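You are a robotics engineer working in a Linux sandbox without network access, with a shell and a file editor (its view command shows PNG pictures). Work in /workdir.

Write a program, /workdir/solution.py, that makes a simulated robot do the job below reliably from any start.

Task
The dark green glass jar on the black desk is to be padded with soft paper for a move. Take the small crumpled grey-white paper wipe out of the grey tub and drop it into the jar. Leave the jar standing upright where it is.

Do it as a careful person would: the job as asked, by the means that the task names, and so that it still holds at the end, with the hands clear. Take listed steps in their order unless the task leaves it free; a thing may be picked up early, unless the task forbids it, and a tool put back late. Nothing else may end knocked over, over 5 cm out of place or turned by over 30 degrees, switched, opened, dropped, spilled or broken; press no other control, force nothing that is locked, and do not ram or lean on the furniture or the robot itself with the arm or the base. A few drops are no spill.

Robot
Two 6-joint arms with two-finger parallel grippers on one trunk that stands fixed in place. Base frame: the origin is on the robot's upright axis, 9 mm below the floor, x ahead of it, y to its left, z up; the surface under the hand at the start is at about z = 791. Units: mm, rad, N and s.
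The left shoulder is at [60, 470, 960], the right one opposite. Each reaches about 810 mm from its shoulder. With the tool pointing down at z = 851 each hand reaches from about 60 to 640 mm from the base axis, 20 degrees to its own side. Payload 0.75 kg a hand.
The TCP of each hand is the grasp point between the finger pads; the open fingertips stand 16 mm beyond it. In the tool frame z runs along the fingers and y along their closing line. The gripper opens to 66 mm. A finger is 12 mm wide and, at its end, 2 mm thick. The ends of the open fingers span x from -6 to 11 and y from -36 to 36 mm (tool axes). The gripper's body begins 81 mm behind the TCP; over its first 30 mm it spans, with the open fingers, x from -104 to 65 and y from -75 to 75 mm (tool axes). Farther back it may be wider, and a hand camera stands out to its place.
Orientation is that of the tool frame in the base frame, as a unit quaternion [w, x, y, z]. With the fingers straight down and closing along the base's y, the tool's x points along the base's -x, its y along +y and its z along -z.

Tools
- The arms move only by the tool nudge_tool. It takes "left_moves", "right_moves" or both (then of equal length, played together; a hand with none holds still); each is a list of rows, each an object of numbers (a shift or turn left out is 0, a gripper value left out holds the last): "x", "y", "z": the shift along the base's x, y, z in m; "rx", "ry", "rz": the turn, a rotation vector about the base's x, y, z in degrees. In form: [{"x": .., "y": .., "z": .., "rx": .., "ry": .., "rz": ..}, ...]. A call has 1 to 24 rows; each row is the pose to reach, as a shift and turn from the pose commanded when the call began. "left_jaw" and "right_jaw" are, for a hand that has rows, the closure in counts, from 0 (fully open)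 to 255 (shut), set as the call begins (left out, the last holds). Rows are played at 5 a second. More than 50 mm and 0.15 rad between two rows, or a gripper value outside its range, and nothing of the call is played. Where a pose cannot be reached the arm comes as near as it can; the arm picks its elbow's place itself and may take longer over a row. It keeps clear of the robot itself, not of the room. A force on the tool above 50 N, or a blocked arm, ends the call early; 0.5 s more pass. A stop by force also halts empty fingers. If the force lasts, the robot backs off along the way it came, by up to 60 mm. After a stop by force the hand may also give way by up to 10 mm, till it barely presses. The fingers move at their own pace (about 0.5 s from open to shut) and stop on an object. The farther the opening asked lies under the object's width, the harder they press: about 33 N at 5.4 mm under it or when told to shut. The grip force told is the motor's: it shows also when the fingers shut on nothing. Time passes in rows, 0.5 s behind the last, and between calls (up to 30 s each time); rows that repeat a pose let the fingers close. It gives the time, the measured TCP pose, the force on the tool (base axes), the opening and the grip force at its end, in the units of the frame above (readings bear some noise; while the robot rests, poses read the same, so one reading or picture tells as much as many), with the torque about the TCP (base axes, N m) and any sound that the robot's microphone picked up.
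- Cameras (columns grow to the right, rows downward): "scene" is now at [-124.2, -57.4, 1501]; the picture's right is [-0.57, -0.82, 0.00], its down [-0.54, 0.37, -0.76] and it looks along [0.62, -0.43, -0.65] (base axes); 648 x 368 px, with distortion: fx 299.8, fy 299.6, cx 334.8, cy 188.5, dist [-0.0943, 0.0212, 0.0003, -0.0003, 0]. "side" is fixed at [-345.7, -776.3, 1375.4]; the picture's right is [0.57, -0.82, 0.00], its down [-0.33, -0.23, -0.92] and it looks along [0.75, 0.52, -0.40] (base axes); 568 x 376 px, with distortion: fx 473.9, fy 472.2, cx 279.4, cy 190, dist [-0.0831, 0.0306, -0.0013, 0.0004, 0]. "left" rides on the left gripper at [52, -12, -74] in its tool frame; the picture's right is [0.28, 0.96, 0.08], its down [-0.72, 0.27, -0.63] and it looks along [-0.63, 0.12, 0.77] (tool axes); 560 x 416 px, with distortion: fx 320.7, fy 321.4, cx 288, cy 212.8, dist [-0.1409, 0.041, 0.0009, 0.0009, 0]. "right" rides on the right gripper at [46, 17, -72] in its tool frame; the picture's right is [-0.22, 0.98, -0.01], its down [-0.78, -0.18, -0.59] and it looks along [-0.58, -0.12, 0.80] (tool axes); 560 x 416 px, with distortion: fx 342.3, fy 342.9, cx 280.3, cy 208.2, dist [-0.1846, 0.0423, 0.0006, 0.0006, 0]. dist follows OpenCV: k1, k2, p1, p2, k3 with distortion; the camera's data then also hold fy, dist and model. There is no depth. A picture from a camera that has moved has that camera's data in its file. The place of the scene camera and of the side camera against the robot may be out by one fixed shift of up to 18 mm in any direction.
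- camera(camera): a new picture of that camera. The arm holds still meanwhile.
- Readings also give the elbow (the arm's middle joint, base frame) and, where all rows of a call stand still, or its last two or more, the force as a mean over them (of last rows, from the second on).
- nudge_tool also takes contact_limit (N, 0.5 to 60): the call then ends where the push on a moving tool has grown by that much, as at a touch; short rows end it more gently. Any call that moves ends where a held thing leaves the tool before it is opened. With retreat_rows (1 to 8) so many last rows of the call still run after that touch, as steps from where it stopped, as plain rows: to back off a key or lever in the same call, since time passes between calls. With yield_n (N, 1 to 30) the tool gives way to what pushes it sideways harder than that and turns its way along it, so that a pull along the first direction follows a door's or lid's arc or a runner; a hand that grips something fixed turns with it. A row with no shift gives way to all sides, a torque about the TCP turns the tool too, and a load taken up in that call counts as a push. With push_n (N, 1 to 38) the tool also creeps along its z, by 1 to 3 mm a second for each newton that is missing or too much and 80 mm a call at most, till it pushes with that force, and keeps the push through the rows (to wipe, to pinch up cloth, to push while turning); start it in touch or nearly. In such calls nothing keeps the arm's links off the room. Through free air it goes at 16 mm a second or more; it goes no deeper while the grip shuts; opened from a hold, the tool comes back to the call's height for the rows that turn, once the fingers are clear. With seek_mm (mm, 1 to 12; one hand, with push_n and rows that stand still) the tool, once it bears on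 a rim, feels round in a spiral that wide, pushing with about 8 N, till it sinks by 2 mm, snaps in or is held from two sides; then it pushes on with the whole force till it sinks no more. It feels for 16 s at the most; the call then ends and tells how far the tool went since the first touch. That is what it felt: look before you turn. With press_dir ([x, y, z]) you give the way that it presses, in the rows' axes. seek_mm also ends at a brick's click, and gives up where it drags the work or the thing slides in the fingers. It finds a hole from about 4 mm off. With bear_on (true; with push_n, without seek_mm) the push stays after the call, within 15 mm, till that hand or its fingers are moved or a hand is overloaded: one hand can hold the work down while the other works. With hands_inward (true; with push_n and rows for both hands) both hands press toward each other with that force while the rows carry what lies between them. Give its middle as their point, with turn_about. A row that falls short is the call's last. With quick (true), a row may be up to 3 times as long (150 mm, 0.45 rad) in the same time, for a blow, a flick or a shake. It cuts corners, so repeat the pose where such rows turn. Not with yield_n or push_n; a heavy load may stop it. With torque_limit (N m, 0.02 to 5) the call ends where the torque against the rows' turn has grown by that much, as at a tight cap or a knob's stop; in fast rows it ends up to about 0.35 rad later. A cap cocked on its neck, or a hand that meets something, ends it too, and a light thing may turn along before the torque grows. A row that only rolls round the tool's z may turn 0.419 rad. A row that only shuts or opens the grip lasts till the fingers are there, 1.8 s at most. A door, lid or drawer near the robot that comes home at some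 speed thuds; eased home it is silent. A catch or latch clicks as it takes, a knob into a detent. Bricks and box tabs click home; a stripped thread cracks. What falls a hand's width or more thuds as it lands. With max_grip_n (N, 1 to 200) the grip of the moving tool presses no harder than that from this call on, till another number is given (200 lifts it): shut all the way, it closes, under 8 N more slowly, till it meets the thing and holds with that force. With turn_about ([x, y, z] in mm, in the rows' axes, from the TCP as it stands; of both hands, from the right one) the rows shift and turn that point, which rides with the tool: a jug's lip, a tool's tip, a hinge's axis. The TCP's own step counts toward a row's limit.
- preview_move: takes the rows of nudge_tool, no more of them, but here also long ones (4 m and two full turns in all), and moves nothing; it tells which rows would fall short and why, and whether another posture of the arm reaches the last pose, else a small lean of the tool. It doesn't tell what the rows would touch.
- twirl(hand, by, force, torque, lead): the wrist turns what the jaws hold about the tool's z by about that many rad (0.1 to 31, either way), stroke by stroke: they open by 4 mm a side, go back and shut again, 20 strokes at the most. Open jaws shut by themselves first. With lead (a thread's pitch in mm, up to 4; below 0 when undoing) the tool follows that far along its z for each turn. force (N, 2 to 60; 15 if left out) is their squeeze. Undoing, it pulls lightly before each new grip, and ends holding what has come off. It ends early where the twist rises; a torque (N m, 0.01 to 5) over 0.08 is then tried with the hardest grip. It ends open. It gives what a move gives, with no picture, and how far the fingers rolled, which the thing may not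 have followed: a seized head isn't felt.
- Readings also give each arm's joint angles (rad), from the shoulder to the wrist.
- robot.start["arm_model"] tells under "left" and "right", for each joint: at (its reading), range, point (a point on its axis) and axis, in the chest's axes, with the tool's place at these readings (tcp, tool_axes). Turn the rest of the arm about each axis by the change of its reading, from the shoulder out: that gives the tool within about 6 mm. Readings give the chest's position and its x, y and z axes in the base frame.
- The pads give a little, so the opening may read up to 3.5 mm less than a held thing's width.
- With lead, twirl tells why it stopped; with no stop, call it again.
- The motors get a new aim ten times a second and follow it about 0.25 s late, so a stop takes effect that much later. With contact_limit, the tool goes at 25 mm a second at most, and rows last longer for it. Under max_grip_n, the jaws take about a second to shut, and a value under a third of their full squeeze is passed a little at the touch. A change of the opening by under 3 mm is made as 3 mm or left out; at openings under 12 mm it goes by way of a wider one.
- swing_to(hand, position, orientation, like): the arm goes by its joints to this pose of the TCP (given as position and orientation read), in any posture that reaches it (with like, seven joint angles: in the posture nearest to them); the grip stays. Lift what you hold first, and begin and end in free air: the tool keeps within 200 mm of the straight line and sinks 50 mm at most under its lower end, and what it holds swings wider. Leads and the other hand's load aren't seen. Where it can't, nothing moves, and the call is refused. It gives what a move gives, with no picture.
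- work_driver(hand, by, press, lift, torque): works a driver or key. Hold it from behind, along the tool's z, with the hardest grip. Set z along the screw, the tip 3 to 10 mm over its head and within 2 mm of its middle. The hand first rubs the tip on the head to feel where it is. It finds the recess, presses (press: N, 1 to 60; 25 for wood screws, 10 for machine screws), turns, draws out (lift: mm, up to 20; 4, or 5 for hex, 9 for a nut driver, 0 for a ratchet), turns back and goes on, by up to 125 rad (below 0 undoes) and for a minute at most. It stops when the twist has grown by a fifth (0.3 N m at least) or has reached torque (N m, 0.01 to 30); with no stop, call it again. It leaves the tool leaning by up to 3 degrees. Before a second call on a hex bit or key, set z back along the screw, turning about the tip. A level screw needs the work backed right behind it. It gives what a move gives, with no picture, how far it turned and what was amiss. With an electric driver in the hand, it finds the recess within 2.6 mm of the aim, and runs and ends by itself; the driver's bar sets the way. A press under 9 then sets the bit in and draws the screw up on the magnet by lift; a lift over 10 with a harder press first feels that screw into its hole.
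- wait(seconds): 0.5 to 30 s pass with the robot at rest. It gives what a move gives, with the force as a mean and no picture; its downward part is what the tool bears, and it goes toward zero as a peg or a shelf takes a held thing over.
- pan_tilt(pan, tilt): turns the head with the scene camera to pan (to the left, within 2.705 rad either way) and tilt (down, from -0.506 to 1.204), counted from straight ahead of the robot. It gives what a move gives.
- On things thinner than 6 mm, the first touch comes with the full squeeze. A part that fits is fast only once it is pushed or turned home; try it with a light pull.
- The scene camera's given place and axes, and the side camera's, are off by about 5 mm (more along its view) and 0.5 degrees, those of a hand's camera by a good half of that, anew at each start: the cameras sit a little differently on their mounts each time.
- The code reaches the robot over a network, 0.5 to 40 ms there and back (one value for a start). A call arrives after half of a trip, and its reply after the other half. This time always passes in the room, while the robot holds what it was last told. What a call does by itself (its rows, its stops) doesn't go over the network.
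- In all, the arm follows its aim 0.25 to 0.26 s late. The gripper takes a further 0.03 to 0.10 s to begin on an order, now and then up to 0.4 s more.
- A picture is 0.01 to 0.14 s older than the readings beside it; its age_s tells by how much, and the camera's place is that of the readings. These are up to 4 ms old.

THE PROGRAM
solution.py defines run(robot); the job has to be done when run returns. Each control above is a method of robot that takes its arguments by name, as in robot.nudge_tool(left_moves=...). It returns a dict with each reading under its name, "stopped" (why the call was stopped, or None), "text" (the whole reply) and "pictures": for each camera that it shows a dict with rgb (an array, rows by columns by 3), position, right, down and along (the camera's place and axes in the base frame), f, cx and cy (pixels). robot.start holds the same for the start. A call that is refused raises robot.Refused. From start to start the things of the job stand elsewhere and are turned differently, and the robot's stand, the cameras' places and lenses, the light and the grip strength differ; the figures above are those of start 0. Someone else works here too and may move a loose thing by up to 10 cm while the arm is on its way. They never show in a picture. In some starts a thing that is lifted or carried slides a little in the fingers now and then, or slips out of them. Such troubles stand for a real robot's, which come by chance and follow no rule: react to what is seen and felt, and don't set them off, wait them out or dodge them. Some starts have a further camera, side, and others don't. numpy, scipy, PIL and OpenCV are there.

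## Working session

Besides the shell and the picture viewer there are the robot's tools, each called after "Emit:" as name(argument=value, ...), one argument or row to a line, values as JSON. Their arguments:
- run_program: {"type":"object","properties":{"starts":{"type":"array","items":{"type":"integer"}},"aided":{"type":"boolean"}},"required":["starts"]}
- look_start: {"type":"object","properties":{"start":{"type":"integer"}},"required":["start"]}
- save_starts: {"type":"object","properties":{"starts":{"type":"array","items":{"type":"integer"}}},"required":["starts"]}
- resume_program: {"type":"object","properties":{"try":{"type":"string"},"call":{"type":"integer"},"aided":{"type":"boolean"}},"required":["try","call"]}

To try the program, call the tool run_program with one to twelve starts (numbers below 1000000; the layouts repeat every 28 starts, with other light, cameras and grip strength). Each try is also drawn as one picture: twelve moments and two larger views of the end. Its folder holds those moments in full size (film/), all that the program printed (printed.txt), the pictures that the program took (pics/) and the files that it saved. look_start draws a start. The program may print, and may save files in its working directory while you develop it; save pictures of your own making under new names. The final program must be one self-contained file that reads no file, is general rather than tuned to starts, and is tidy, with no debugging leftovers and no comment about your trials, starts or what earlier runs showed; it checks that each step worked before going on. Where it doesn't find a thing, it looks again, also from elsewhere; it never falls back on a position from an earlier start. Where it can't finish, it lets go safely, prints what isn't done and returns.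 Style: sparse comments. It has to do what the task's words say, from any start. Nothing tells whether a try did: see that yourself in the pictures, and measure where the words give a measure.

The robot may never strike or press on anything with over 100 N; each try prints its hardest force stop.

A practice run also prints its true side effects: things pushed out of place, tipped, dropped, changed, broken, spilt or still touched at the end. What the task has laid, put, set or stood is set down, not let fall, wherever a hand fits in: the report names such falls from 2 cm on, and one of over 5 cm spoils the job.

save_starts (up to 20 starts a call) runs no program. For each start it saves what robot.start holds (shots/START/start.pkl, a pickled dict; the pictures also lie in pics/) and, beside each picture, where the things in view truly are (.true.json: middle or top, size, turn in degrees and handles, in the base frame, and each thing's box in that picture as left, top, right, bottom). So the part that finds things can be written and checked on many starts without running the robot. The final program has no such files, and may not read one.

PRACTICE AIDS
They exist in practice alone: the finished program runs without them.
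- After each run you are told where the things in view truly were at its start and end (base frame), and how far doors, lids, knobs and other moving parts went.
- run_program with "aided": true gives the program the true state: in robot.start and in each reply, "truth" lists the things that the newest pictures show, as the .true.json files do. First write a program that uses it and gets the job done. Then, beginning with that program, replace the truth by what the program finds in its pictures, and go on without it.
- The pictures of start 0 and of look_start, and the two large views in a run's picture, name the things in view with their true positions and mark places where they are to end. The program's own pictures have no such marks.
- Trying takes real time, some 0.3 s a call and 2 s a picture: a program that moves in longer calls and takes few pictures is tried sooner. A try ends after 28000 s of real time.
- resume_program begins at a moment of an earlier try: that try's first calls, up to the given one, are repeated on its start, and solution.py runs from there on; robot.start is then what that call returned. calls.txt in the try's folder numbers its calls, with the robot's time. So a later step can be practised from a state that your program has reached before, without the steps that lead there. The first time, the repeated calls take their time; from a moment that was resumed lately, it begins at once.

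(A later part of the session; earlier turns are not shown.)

View /workdir/pics/m.png

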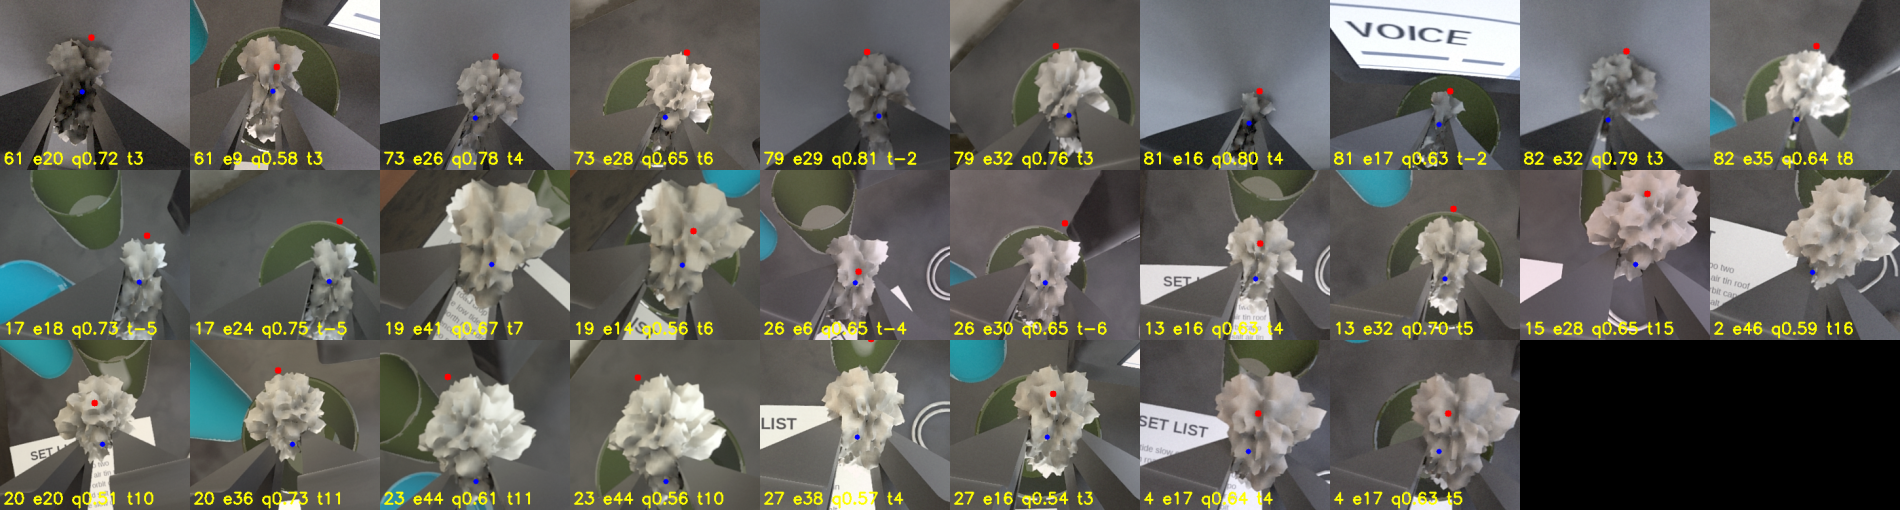

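```bash
cd /workdir && ls && wc -l src/* && cat src/core.py
```

```text
__pycache__
a1.py
a2.py
aided1.py
an1.py
an2.py
an3.py
build.py
dev.py
devtail.py
ed.py
fr.py
lm.py
lm2.py
logwrap.py
lp.py
mkaided.py
mont.py
opt_touch.py
pc2.py
pics
plancheck.py
room.py
room2.py
runs
shots
sight.pkl
sm.py
solution.py
src
src_old
start0
t1.py
t2.py
t3.py
t4.py
t5.py
t6.py
t7.py
tab.py
v1.py
v2.py
v3.py
v3b.py
v4.py
v5.py
v6.py
v7.py
v8.py
v9.py
  408 src/core.py
  251 src/core_old.py
  380 src/task.py
  290 src/vision.py
 1329 total
"""Take the crumpled wipe out of the tub and drop it into the green jar."""
from dataclasses import dataclass

import cv2
import numpy as np
from scipy import ndimage
from scipy.optimize import least_squares
from scipy.spatial.transform import Rotation

UP = np.array([0.0, 0.0, 1.0])
SIDES = ("left", "right")
ATTEMPTS = 8

# Usual sizes in mm; the workplace's own scale is measured at each run.
FLOOR = 9.0
DESK_HEIGHT = 750.0
SCREEN_WIDTH = 624.0
SCREEN_RISE = 139.0
WIPE_RADIUS = 21.8
WIPE_RISE = 14.7
WIPE_FLATNESS = 0.72
JAR_RADIUS = 35.0
GLASS_RADIUS = 38.0
JAR_HEIGHT = 3.53  # in radii
TUB_SHAPE = np.array([0.87, 1.0, 0.3])  # depth, width and height, in widths

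# Counted inward and to the left from the screen's lower left corner.
DESK_TOP = np.array([[-440, 125], [-620, 250]])
FURNITURE = (  # from, to, radius, top, bottom
    ((20, 9), (20, -650), 15, 540, 0),  # monitor
    ((-102, 258), (193, 258), 30, 470, 0),  # rack beside the desk
    ((-102, 258), (-102, 750), 30, 470, 285),
    ((-302, 289), (193, 289), 30, 150, 0))

HELD = np.array([3.0, 0.0, 14.0])  # the held wipe's middle in the tool frame
FULL_GAP = 66.0
HOLD_GAP = 11.0
TIGHT_GAP = 5.0
MAX_ROWS = 24
MAX_STRIDE = 49.0
JOINT_SLACK = np.array([0.004, 0.019, 0.011])  # friction play of waist, shoulder and elbow


class Trouble(Exception):
    """A step did not work."""


class Slipped(Trouble):
    pass


class OutOfReach(Trouble):
    pass


# ---------------------------------------------------------------- geometry

def unit(v):
    return v / np.linalg.norm(v, axis=-1, keepdims=True)


def level(heading):
    return np.array([np.cos(heading), np.sin(heading), 0.0])


def ring(count):
    return np.array([level(angle) for angle in np.linspace(0, 2 * np.pi, count, endpoint=False)])


def heading_of(v):
    return np.arctan2(v[1], v[0])


def at_height(point, z):
    return np.array([point[0], point[1], z], float)


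def apart(a, b):
    return float(np.hypot(a[0] - b[0], a[1] - b[1]))


def tool_axes(heading, lean, roll=0.0):
    """Fingers down, then leaned forward along the heading and rolled about themselves."""
    angles = np.stack(np.broadcast_arrays(heading, np.pi - lean, roll), -1)
    return Rotation.from_euler("ZYZ", angles).as_matrix()


def way_out(axes):
    return unit(UP - axes[:, 2])


@dataclass
class Block:
    """An upright obstacle: all within `radius` of the stretch a-b, from `bottom` to `top`."""
    a: np.ndarray
    b: np.ndarray
    radius: float
    top: float
    bottom: float = 0.0

    def distance(self, points):
        run = (self.b - self.a)[:2]
        offset = points[..., :2] - self.a[:2]
        share = np.clip(offset @ run / max(run @ run, 1e-6), 0, 1)
        aside = np.linalg.norm(offset - share[..., None] * run, axis=-1) - self.radius
        above = np.maximum(points[..., 2] - self.top, self.bottom - points[..., 2])
        outside = np.hypot(np.maximum(aside, 0), np.maximum(above, 0))
        return outside + np.minimum(np.maximum(aside, above), 0)


def lattice(xs, ys, zs):
    return np.stack(np.meshgrid(xs, ys, zs), -1).reshape(-1, 3).astype(float)


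def finger_points(gap, side, depths):
    slices = []
    for z in depths:
        back = (16 - z) / 76
        xs = np.linspace(-6 - 34 * back, 11 + 5 * back, 3)
        slices.append(lattice(xs, side * (gap / 2 + np.array([0, 3 + 35 * back])), [z]))
    return np.vstack(slices)


# ---------------------------------------------------------------- arms

class Arm:
    def __init__(self, robot, side, readings):
        self.robot, self.side, self.readings = robot, side, readings
        model = robot.start["arm_model"][side]
        joints = np.array(model["point"])
        self.shoulder = joints[1] + robot.start["chest position"]
        upper = joints[3] - joints[1]
        self.upper = np.linalg.norm(upper)
        self.fore = np.linalg.norm(joints[5] - joints[3])
        self.hand = np.linalg.norm(model["tcp"] - joints[5])
        outward = level(heading_of(joints[5] - joints[1]))
        self.lowest = np.arctan2(upper[2], upper @ outward) + model["at"][1] - model["range"][1][1]
        lens = robot.start["pictures"][side]
        self.camera = (lens["position"] - self.position) @ self.axes
        self.camera_axes = np.array([lens["right"], lens["down"], lens["along"]]) @ self.axes
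        self.slack = np.zeros(3)
        self.loaded = False

    @property
    def position(self):
        return np.array(self.readings[self.side + "_position"], float)

    @property
    def axes(self):
        w, x, y, z = self.readings[self.side + "_orientation"]
        return Rotation.from_quat([x, y, z, w]).as_matrix()

    @property
    def gap(self):
        return self.readings[self.side + "_opening"]

    @property
    def squeezes(self):
        return self.readings[self.side + "_grip_force"] > 0.45

    def look(self):
        view = take_picture(self.robot, self.side)
        for side in (-1, 1):
            view.hide(self.position + finger_points(self.gap, side, [16, -10, -35, -50]) @ self.axes.T)
        return view

    def heading_to(self, point):
        return heading_of(point - self.shoulder)

    def posture(self, position, axes):
        """Waist turn, upper arm elevation and elbow bend for tool poses."""
        wrist = position - self.hand * axes[..., 2] - self.shoulder
        span = np.linalg.norm(wrist, axis=-1)
        cosine = (span ** 2 - self.upper ** 2 - self.fore ** 2) / (2 * self.upper * self.fore)
        bend = np.arccos(np.clip(cosine, -1, 1))
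        rise = np.arctan2(self.fore * np.sin(bend), self.upper + self.fore * np.cos(bend))
        turn = np.arctan2(wrist[..., 1], wrist[..., 0])
        return np.stack([turn, np.arcsin(wrist[..., 2] / span) + rise, bend], -1)

    def elbow_and_wrist(self, posture):
        turn, rise, bend = np.moveaxis(posture, -1, 0)
        elbow = self.shoulder + self.upper * tool_axes(turn, np.pi / 2 + rise)[..., 2]
        return elbow, elbow + self.fore * tool_axes(turn, np.pi / 2 + rise - bend)[..., 2]

    def wrist_angles(self, position, axes):
        turn, rise, bend = np.moveaxis(self.posture(position, axes), -1, 0)
        hand = np.swapaxes(tool_axes(turn, np.pi / 2 + rise - bend), -1, -2) @ axes
        return np.arccos(np.clip(hand[..., 2, 2], -1, 1)), np.arctan2(hand[..., 2, 1], -hand[..., 2, 0])

    def reserve(self, position, axes):
        """Joint travel left at tool poses, in rad; below zero they are out of reach."""
        _, rise, bend = np.moveaxis(self.posture(position, axes), -1, 0)
        pitch, roll = self.wrist_angles(position, axes)
        return np.minimum.reduce([rise - self.lowest - 0.03, (bend - 0.46) / 2, 2.75 - bend,
                                  (pitch - 0.15) / 2, (3.0 - np.abs(roll)) / 3])

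    def outline(self, gap):
        """Points on the gripper, in its own frame."""
        depths = np.linspace(16, -60, 6)
        return np.vstack([
            finger_points(gap, -1, depths), finger_points(gap, 1, depths),
            lattice([-38, -8, 22], np.linspace(-75, 75, 7), [-76, -96]),
            lattice([-104, -80, -56], [-24, 0, 24], [-85, -125]),
            self.camera + lattice([-9, 9], [-9, 9], [-18, 0]) @ self.camera_axes,
            np.linspace(self.camera, [25, self.camera[1], -105], 4)])

    def clearance(self, position, axes, gap, blocks):
        """Least distance of gripper, wrist and forearm from the blocks at tool poses."""
        gripper = position[..., None, :] + self.outline(gap) @ np.swapaxes(axes, -1, -2)
        elbow, wrist = self.elbow_and_wrist(self.posture(position, axes))
        neck = np.linspace(wrist + 70 * axes[..., 2], wrist, 3, axis=-2)
        points = np.concatenate([gripper, neck, np.linspace(wrist, elbow, 8, axis=-2)], axis=-2)
        girth = np.r_[np.zeros(gripper.shape[-2]), 38, 44, 55, np.full(8, 42)]
        sureness = np.clip(2.2 - np.linalg.norm(points - position[..., None, :], axis=-1) / 100, 1, 2)
        return np.min([((block.distance(points) - girth) * sureness).min(-1) for block in blocks], axis=0)

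    def miss(self, origin, rays, position, axes):
        """By how much the rays pass the arm at a tool pose."""
        elbow, wrist = self.elbow_and_wrist(self.posture(position, axes))
        hand = position + np.array([[0, 0, -5], [0, 0, -60], [-25, 0, -110]]) @ axes.T
        balls = np.vstack([np.linspace(self.shoulder, elbow, 7), np.linspace(elbow, wrist, 7), hand]) - origin
        along = np.maximum(rays @ balls.T, 0)
        radii = np.r_[np.full(7, 42), np.full(7, 52), 42, 75, 85]
        return (np.sqrt(np.maximum(np.sum(balls ** 2, 1) - along ** 2, 0)) - radii).min(-1)

    def stands(self, toward):
        """Drawn-in poses, more or less facing the given point."""
        headings = self.heading_to(toward) + np.radians(np.arange(-50, 36, 17))
        return [(self.shoulder + 200 * level(heading) + 140 * UP, tool_axes(heading, 0.0)) for heading in headings]

    def pose_to_see(self, target, height, aside, blocks):
        """The most upright free pose, at least so high over the target, that shows it past the fingertips."""
        axes = tool_axes(self.heading_to(target), np.arange(0.05, 0.8, 0.02))
        sight = axes @ ([0.0, 0.0, 30.0] - self.camera)
        lens = axes @ self.camera
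        for raised in range(0, 121, 20):
            positions = target - lens + sight * (height + raised + lens[:, 2:]) / sight[:, 2:] + aside * axes[..., 1]
            reserve = np.minimum(self.reserve(positions, axes), 0.07)
            reserve[self.clearance(positions, axes, FULL_GAP, blocks) < 40] = -1
            if reserve.max() > 0:
                return positions[np.argmax(reserve)], axes[np.argmax(reserve)]
        raise OutOfReach(f"the {self.side} hand cannot get a view of the wipe")

    def path(self, position, axes, step, bulge):
        """Poses from the present one to the goal, rolling the way round that the wrist allows."""
        start, start_axes = self.position, self.axes
        tip = Rotation.align_vectors(axes[:, 2], start_axes[:, 2])[0]
        roll = Rotation.from_matrix((tip.as_matrix() @ start_axes).T @ axes).as_rotvec()[2]
        length = np.linalg.norm(position - start) + 2.5 * np.linalg.norm(bulge)
        paths = []
        for twist in (roll, roll - np.copysign(2 * np.pi, roll)):
            count = int(np.ceil(max(length / step, np.hypot(tip.magnitude() / 0.08, twist / 0.14), 1)))
            share = np.linspace(0, 1, count + 1)[:, None]
            turned = Rotation.from_rotvec(share * tip.as_rotvec()).as_matrix() @ start_axes
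            paths.append((start + share * (position - start) + np.sin(np.pi * share) * bulge,
                          turned @ Rotation.from_rotvec(share * twist * UP).as_matrix()))
        return min(paths, key=lambda path: abs(np.unwrap(self.wrist_angles(*path)[1])[-1]))

    def detour(self, position, axes, blocks):
        """How far the way to a pose should bulge to keep off the blocks."""
        positions, turned = self.path(position, axes, 30.0, np.zeros(3))
        arch = np.sin(np.linspace(0, np.pi, len(positions)))[:, None]

        def risk(bulge):
            way = positions + arch * bulge
            near = np.maximum(40 - self.clearance(way, turned, self.gap, blocks), 0)
            short = np.maximum(-self.reserve(way, turned), 0)
            return np.mean(near ** 2) + 1e4 * np.mean(short) + 0.3 * np.linalg.norm(bulge)

        offsets = [-110, -50, 0, 50, 110]
        return min(lattice(offsets, offsets, [0, 60]), key=risk)

    def play(self, positions, axes):
        """Send poses as rows, counted from the first of them; tell whether all were played."""
        for first in range(0, len(positions) - 1, MAX_ROWS):
            part = slice(first + 1, first + 1 + MAX_ROWS)
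            shifts = (positions[part] - positions[first]) / 1000
            turns = Rotation.from_matrix(axes[part] @ axes[first].T).as_rotvec(degrees=True)
            rows = [dict(zip(("x", "y", "z", "rx", "ry", "rz"), row)) for row in np.c_[shifts, turns].tolist()]
            self.readings.update(self.robot.nudge_tool(**{self.side + "_moves": rows}))
            stopped = self.readings["stopped"]
            if stopped and "left the tool" not in stopped:
                raise Trouble(f"the {self.side} arm was {stopped}")
            self.check_hold()
            if stopped:
                return False
        return True

    def move(self, position, axes=None, step=30.0, blocks=()):
        """Go to a pose, taking up the play of joints that reverse."""
        axes = self.axes if axes is None else axes
        for _ in range(8):
            bulge = self.detour(position, axes, blocks) if blocks else np.zeros(3)
            positions, turned = self.path(position, axes, step, bulge)
            postures = self.posture(positions, turned)
            slack, self.slack = [self.slack], np.zeros(3)
            for change in np.diff(postures, axis=0):
                slack.append(np.clip(slack[-1] + 3 * change, -JOINT_SLACK, JOINT_SLACK))
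            positions += self.elbow_and_wrist(postures + slack)[1] - self.elbow_and_wrist(postures)[1]
            for last, this in zip(positions, positions[1:]):
                this -= (this - last) * max(0, 1 - MAX_STRIDE / max(np.linalg.norm(this - last), 1))
            if self.play(positions, turned):
                behind = postures[-1] - self.posture(self.position, self.axes)
                self.slack = np.clip(slack[-1] + behind, -JOINT_SLACK, JOINT_SLACK)
                return
        raise Trouble(f"the {self.side} arm keeps being stopped")

    def settle(self, position, within=2.5):
        for _ in range(4):
            if np.linalg.norm(position - self.position) < within:
                break
            self.move(position, step=8.0)

    def rise(self, z):
        """Draw the hand back and up to that height."""
        if self.position[2] < z - 10:
            self.move(self.position + min(z - self.position[2], 90) * way_out(self.axes), step=15.0)
        if self.position[2] < z - 25:
            self.move(at_height(self.position - 50 * level(self.heading_to(self.position)), z), step=20.0)

    def set_gap(self, gap, rows=4):
        closure = int(round(255 * (1 - gap / FULL_GAP)))
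        order = {self.side + "_moves": [{"z": 0.0}] * rows, self.side + "_jaw": closure}
        self.readings.update(self.robot.nudge_tool(**order))

    def grip(self):
        self.set_gap(HOLD_GAP)
        self.loaded = True
        self.check_hold()

    def check_hold(self):
        if self.loaded and not self.squeezes:
            self.set_gap(TIGHT_GAP)
            self.loaded = self.squeezes
            if not self.loaded:
                raise Slipped("the wipe is not in the fingers")

    def let_go(self, gap=FULL_GAP):
        self.loaded = False
        for _ in range(3):
            if self.gap < gap - 3:
                self.set_gap(gap)


@dataclass
class Plan:
    position: np.ndarray
    axes: np.ndarray
    gap: float
    clearance: float
    cost: float

    @property
    def works(self):
        return self.clearance > 4 and np.isfinite(self.cost)


def cheapest(arm, positions, axes, gap, blocks, cost, wanted):
    reserve = arm.reserve(positions, axes)
    clearance = np.full(len(axes), -100.0)
    usable = reserve > 0
    if usable.any():
        clearance[usable] = arm.clearance(positions[usable], axes[usable], gap, blocks)
    cost = cost + 3 * np.maximum(1 - clearance / wanted, 0) ** 2 + 5 * np.maximum(0.07 - reserve, 0)
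    cost = np.where(usable, cost + 10 * (clearance <= 4), np.inf)
    best = np.argmin(cost)
    return Plan(positions[best], axes[best], gap, clearance[best], cost[best])


def pinch_position(wipe, axes, dip=4.0):
    """The TCP that has the wipe between the pads and the fingertips `dip` under its middle, clear of the floor."""
    position = wipe - axes @ [1.5, 0.0, 13.0]
    tips = lattice([-6, 11], [-30, 30], [16]) @ np.swapaxes(axes, -1, -2)
    position[..., 2] = wipe[2] - dip - tips[..., 2].min(-1)
    return position


def plan_pinch(arm, wipe, blocks):
    swing, lean, roll = np.radians(np.vstack([
        lattice(np.arange(-60, 61, 10), np.arange(5, 56, 2.5), [0]),
        lattice(np.arange(-150, 181, 30), [0, 8, 16], np.arange(-165, 181, 15))])).T
    twist = np.abs((swing - roll + np.pi) % (2 * np.pi) - np.pi)
    axes = tool_axes(arm.heading_to(wipe) + swing, lean, roll)
    cost = 0.8 * np.abs(lean - 0.17) + 0.4 * twist + 3 * np.abs(axes[:, 2, 1]) + 20 * (twist > 2.0)
    positions = pinch_position(wipe, axes)
    plans = [cheapest(arm, positions, axes, gap, blocks, cost + extra, 22)
             for gap, extra in ((FULL_GAP, 0.0), (50.0, 0.3))]
    return min(plans, key=lambda plan: plan.cost)


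def plan_release(arm, mouth, held, inward, blocks):
    """A pose that holds the wipe over the jar's mouth, rolled over so that the camera looks in."""
    grid = lattice(np.arange(-48, 49, 4), np.arange(24, 61, 3), [-24, -12, 0, 12, 24])
    swing, lean, roll = np.radians(grid).T
    axes = tool_axes(inward + swing, lean, np.pi + roll)
    cost = 0.4 * np.abs(swing) + 1.2 * np.abs(lean - 0.63) + 1.2 * np.abs(roll)
    plans = []
    for height, extra in ((20, 0.0), (30, 0.3), (42, 0.7)):
        positions = mouth + height * UP - axes @ held
        entries = before(positions, inward)
        unwinds = np.abs(arm.wrist_angles(positions, axes)[1] - arm.wrist_angles(entries, axes)[1]) > 2
        barred = np.where(unwinds | (arm.reserve(entries, axes) < 0), np.inf, 0)
        plans.append(cheapest(arm, positions, axes, FULL_GAP, blocks, cost + extra + barred, 35))
    return min(plans, key=lambda plan: plan.cost)


def before(position, inward, back=110, up=55):
    return position - back * level(inward) + up * UP
```

```bash
cd /workdir && cat src/vision.py
```

```text
# ---------------------------------------------------------------- pictures

class View:
    def __init__(self, picture):
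        self.rgb = np.asarray(picture["rgb"], np.float32)
        self.origin = np.array(picture["position"], float)
        self.axes = np.array([picture["right"], picture["down"], picture["along"]], float)
        self.focal = np.array([picture["f"], picture.get("fy", picture["f"])])
        self.centre = np.array([picture["cx"], picture["cy"]])
        self.dist = np.array(picture.get("dist", np.zeros(5)), float)
        self.shape = self.rgb.shape[:2]
        self.hidden = np.zeros(self.shape, bool)

    def rays(self, pixels):
        bent = flat = (np.asarray(pixels, float) - self.centre) / self.focal
        for _ in range(6):
            flat = bent / self.bend(flat)
        return unit(np.concatenate([flat, np.ones_like(flat[..., :1])], -1) @ self.axes)

    def bend(self, flat):
        square = np.minimum(np.sum(flat ** 2, -1, keepdims=True), 2.5)
        return 1 + self.dist[0] * square + self.dist[1] * square ** 2

    def project(self, points):
        local = (points - self.origin) @ self.axes.T
        flat = local[..., :2] / np.maximum(local[..., 2:], 1.0)
        return self.centre + self.focal * flat * self.bend(flat)

    def onto(self, pixels, z):
        rays = self.rays(pixels)
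        return self.origin + rays * (z - self.origin[2]) / np.minimum(rays[..., 2:], -1e-3)

    def pixels(self):
        return np.moveaxis(np.indices(self.shape)[::-1], 0, -1)

    def pixels_per_mm(self, points):
        return self.focal[0] / np.maximum((points - self.origin) @ self.axes[2], 30.0)

    def sample(self, image, points):
        """The image's values where the points show; NaN where they are out of sight."""
        where = np.moveaxis(self.project(points), -1, 0)[::-1]
        return ndimage.map_coordinates(np.where(self.hidden, np.nan, image), where, order=1, cval=np.nan)

    def shows(self, pixels):
        covered = ndimage.map_coordinates(self.hidden.astype(float), pixels.T[::-1], order=0, cval=1)
        return covered.mean() < 0.02

    def hide(self, points):
        corners = np.clip(self.project(points), -5000, 5000).astype(np.int32)
        self.hidden |= cv2.fillConvexPoly(np.zeros(self.shape, np.uint8), cv2.convexHull(corners), 1) > 0

    def shade(self):
        return np.log(self.rgb.mean(-1) + 12)

    def tints(self):
        """Red and blue against green, as log ratios, with the colour cast taken out."""
        logs = np.log(blur(self.rgb, 1.0) + 6)
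        ratios = logs[..., ::2] - logs[..., 1:2]
        return np.moveaxis(ratios - np.median(ratios[logs[..., 1] < 5], axis=0), -1, 0)


def take_picture(robot, camera):
    return View(robot.camera(camera=camera)["pictures"][camera])


def blur(image, sigma):
    return cv2.GaussianBlur(image.astype(np.float32), (0, 0), sigma)


def ramp(value, zero, one):
    return np.clip((value - zero) / (one - zero), 0, 1)


def disc(radius):
    span = np.arange(-int(radius), int(radius) + 1)
    return (np.hypot(span, span[:, None]) <= radius).astype(np.uint8)


def peak(image):
    return np.array(np.unravel_index(np.argmax(image), image.shape)[::-1])


def jar_likeness(view):
    red, blue = view.tints()
    return ramp(blue, -0.12, -0.34) * ramp(red, 0.03, -0.04)


def greenness(view):
    red, blue = view.tints()
    return -(0.6 * red + 0.4 * blue) * ramp(blue - red, 0.3, 0.15)


def glass_likeness(view):
    red, blue = view.tints()
    return ramp(red, -0.3, -0.7) * ramp(blue, 0.55, 0.35)


# ---------------------------------------------------------------- finding things

def find_screen_middle(view):
    """The pixel where the monitor's blue tracks are densest."""
    red, blue = view.tints()
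    brightest, darkest = cv2.dilate(view.rgb[..., 2], disc(3)), cv2.erode(view.rgb[..., 0], disc(6))
    tracks = (blue - red > 0.2) & (brightest > 0.75 * np.percentile(view.rgb[..., 2], 99.5)) & (darkest < 0.6 * brightest)
    density = blur(tracks & (view.rays(view.pixels())[..., 2] > -0.72), 0.08 * view.focal[0])
    return peak(density) if density.max() > 0.15 else None


def find_screen_edge(view):
    """The pixels of the lit screen's lower left and lower right corner."""
    middle = find_screen_middle(view)
    if middle is None:
        return None
    blue = blur(view.rgb[..., 2], 0.8)
    near = np.linalg.norm(view.pixels() - middle, axis=-1) < 0.12 * view.focal[0]
    parts, _ = ndimage.label(ndimage.binary_opening(blue > 0.58 * np.percentile(blue[near], 90)))
    screen = parts == np.argmax(np.bincount(parts[near & (parts > 0)]))
    hull = cv2.convexHull(view.pixels()[screen].astype(np.float32))
    corners = cv2.approxPolyN(hull, 4).reshape(-1, 2)
    lower = corners[np.argsort(view.rays(corners)[:, 2])[:2]]
    return lower[np.argsort(lower[:, 0])]


def find_upright(view, likeness, feet, radius, height):
    """The foot, among those given, of the upright cylinder that best covers the likeness."""
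    away = unit((feet - view.origin) * [1, 1, 0])
    frames = np.stack([radius * away, radius * np.cross(UP, away), np.tile(height * UP, (len(feet), 1))], 1)
    levels = np.linspace(0, 1, 6)
    inner = np.vstack([lattice([0], [-0.65, 0, 0.65], levels), [[-0.65, 0, 0], [0.65, 0, 1]]])
    outer = np.vstack([lattice([0], [-1.35, 1.35], levels), lattice([-1.35], [-0.6, 0, 0.6], [0]),
                       lattice([1.35], [-0.6, 0, 0.6], [1])])
    inside, outside = (np.nan_to_num(view.sample(likeness, feet[:, None] + part @ frames), nan=0.3).mean(1)
                       for part in (inner, outer))
    best = np.argmax(inside - outside)
    return feet[best], inside[best] - outside[best]


def find_tub(view, middle, heading):
    """The rim's corners of the tub that stands on the desk near the given point, and how well they fit."""
    pale = blur(np.log(view.rgb.min(-1) + 12), 0.7)
    signs = np.array([[-1, -1, 0], [1, -1, 0], [1, 1, 0], [-1, 1, 0]])
    shares = np.linspace(0.08, 0.92, 8)[:, None, None, None]

    def contrast(bright, dark, full):
        step = view.sample(pale, bright) - view.sample(pale, dark)
        return np.maximum(np.nan_to_num(np.clip(step / full, -1, 1)).mean(0), 0)

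    def fit(middles, turn, width):
        corners = Rotation.from_rotvec(turn * UP).apply(signs * TUB_SHAPE * width / 2)
        rise = width * TUB_SHAPE * UP
        runs = np.roll(corners, -1, 0) - corners
        out = unit(np.cross(runs, UP))
        feet = middles[:, None] + corners + shares * runs
        far = np.sum((feet[0] - view.origin) * out, -1) > 0
        away = np.where(far[..., None], out, -out)
        rim = feet + rise
        edge = np.maximum(contrast(rim - 2 * away, rim + 5 * away, 0.5), contrast(rim - out, rim + 5 * out, 0.5))
        crease = np.minimum(contrast(feet + 10 * out, feet, 0.15), contrast(feet - 20 * out, feet, 0.15))
        foot = np.where(far, crease, contrast(feet - 2 * out, feet + 6 * out, 0.5))
        score = np.sqrt(edge + 0.5 * foot).mean(-1)
        return score.max(), middles[np.argmax(score)], corners + rise

    coarse, fine = np.arange(-150, 151, 6), np.arange(-8, 9, 2)
    fits = []
    for width in np.arange(245, 330, 7):
        _, rough, _ = fit(middle + lattice(coarse, coarse, [0]), heading, width)
        fits += [fit(rough + lattice(fine, fine, [0]), heading + turn, width) for turn in np.linspace(-0.15, 0.15, 11)]
    score, middle, corners = max(fits, key=lambda found: found[0])
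    return middle + corners, score


def crinkle(shade):
    """From 0 to 1: how much the shade varies in all directions at once."""
    down, right = np.gradient(shade)
    a, b, c = blur(right * right, 1.3), blur(down * down, 1.3), blur(right * down, 1.3)
    gap = np.hypot(a - b, 2 * c)
    weak, strong = np.sqrt(np.maximum(a + b - gap, 0)), np.sqrt(a + b + gap)
    grain = np.percentile(weak, 30)
    return ramp(weak - 0.2 * strong, grain + 0.002, 1.5 * grain + 0.02)


def wipe_likeness(view, place):
    """High on pale, crinkled patches with calm surroundings, as large as the wipe would be at that place."""
    radius = WIPE_RADIUS * view.pixels_per_mm(place)
    scale = 9.6 / radius
    shade = cv2.resize(blur(view.shade(), max(0.5, 0.5 / scale)), None, fx=scale, fy=scale, interpolation=cv2.INTER_CUBIC)
    inner, outer = disc(7.5), disc(18) - np.pad(disc(12), 6)

    def mean(image, kernel):
        return cv2.filter2D(image, -1, kernel / kernel.sum())

    busy = crinkle(shade)
    uneven = np.sqrt(np.maximum(mean(shade ** 2, outer) - mean(shade, outer) ** 2, 0))
    score = mean(busy, inner) - mean(busy, outer) - 0.2 * ramp(uneven, 0.1, 0.5)
    red, blue = (blur(tint, radius / 2) for tint in view.tints())
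    return cv2.resize(score, view.shape[::-1]) * ramp(np.hypot(red, blue + 0.03), 0.3, 0.18)


def trace_wipe(view, pixel, place):
    """The pixels of the crinkled patch round that pixel."""
    scale, half = 28.5 / (WIPE_RADIUS * view.pixels_per_mm(place)), 56
    warp = np.c_[scale * np.eye(2), half - scale * np.asarray(pixel, float)]
    shade = cv2.warpAffine(blur(view.shade(), max(0.6, 0.7 / scale)), warp, (2 * half + 1,) * 2,
                           flags=cv2.INTER_CUBIC, borderMode=cv2.BORDER_REPLICATE)
    sharp = blur(np.abs(shade - blur(shade, 1.6)), 0.9)
    reach = np.hypot(*(np.indices(shade.shape) - half))
    calm, busy = np.median(sharp[reach > 34]), np.median(sharp[reach < 18])
    patch = (sharp > calm + 0.45 * (busy - calm)).astype(np.uint8)
    patch = ndimage.binary_fill_holes(cv2.morphologyEx(patch, cv2.MORPH_CLOSE, disc(2.5)) & (reach < 38))
    body = cv2.morphologyEx(patch.astype(np.uint8), cv2.MORPH_OPEN, disc(13))
    return pixel + (np.argwhere(body if body[half, half] else reach < 24)[:, ::-1] - half) / scale


@dataclass
class Sighting:
    """A ball seen from a hand: where the hand and its camera were, its direction and angular radius."""
    hand: np.ndarray
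    view: View
    ray: np.ndarray
    size: float


def triangulate(sightings, guess, radius):
    """The wipe's middle and the worst misfit. The hand's tilt is taken to be misread alike in all sightings."""
    def misfit(x):
        terms = [x[4:] / 0.05, [(x[3] - radius) / 1.0, (x[2] - guess[2]) / 7]]
        for seen in sightings:
            tilt = Rotation.from_rotvec(x[4:] @ seen.view.axes)
            offset = tilt.apply(x[:3] - seen.hand) + seen.hand - seen.view.origin
            distance = np.linalg.norm(offset)
            doubt = 0.5 + np.linalg.norm(seen.hand - sightings[-1].hand) / 50
            foreshortening = np.sqrt(np.linalg.norm(seen.ray * [WIPE_FLATNESS, WIPE_FLATNESS, 1]))
            terms += [(offset - distance * seen.ray) / doubt, [(distance * seen.size / foreshortening - x[3]) / 0.7]]
        return np.concatenate(terms)

    fit = least_squares(misfit, np.r_[guess, radius, 0, 0, 0], x_scale=[1] * 4 + [0.01] * 3)
    return fit.x[:3], np.abs(fit.fun).max()


def find_held_edge(view, middle, outward, across):
    """How far outward from `middle` a crinkled thing sticks out of the shut fingers, and how clearly."""
    lengths = np.arange(-10, 56, 0.5)
    points = middle + lengths[:, None, None] * outward + np.arange(-9, 9.1, 0.5)[:, None] * across
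    shade = blur(view.shade(), 1.2)
    sharp = np.abs(shade - blur(shade, 3.0))
    grain = np.percentile(sharp, 50)
    busy = view.sample(ramp(cv2.dilate(sharp, disc(2)), 3 * grain, 3 * grain + 0.03), points)
    shown = np.isfinite(busy).sum(1)
    profile = np.nansum(busy, 1) / np.maximum(shown, 8)
    drop = np.convolve(profile, np.r_[np.full(10, -0.06), np.full(24, 1 / 24)], "valid")
    return lengths[np.argmax(drop) + 24], drop.max()


def fit_jar(view, mouth, radius, reach, rise):
    """The jar's mouth within `reach` aside and `rise` in height of the guess, or None."""
    green = blur(ramp(greenness(view), 0.04, 0.13), 0.7)

    def contrast(mouths, band):
        edge, outward = jar_outline(view, mouths, radius)
        return view.sample(green, edge - band * outward) - 1.5 * view.sample(green, edge + band * outward)

    guess = mouth
    for step in (5.0, 2.0, 0.7):
        span = np.arange(-reach, reach + 0.1, step)
        mouths = mouth + lattice(span, span, np.linspace(-rise, rise, 7))
        score = np.nan_to_num(contrast(mouths, max(step, 1.0))).mean(1)
        mouth = mouths[np.argmax(score - 0.0002 * np.linalg.norm((mouths - guess) * [1, 1, 10], axis=1))]
        reach, rise = 2 * step, rise / 2
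    edges = contrast(mouth[None], 2.0)
    return mouth, np.nansum(edges) / max(np.isfinite(edges).sum(), 20), np.isfinite(edges).mean()


def jar_outline(view, mouths, radius):
    around = ring(72)
    wall_shows = ((view.origin - mouths) @ around.T > radius)[..., None]
    return mouths[:, None] + radius * (around - JAR_HEIGHT * wall_shows * UP), around * (1 + wall_shows)


def lies_in_jar(view, mouth, radius):
    """From 0 to 1: how surely a colourless patch of the wipe's size lies on the jar's green bottom."""
    green = blur(greenness(view), 1.0)
    spots = lattice(np.linspace(-1, 1, 21), np.linspace(-1, 1, 21), [0])
    spots = 0.85 * radius * spots[np.linalg.norm(spots, axis=1) <= 1]
    spots = mouth + (0.6 - JAR_HEIGHT) * radius * UP + spots[:, None]
    inside = view.sample(green, spots + radius * np.vstack([0.12 * ring(24), 0.3 * ring(24)]))
    outside = view.sample(green, spots + 0.8 * radius * ring(24))
    middle = np.median(inside, axis=1, keepdims=True)
    return np.max((inside < 0.045).mean(1) * (outside > middle + 0.045).mean(1))
```

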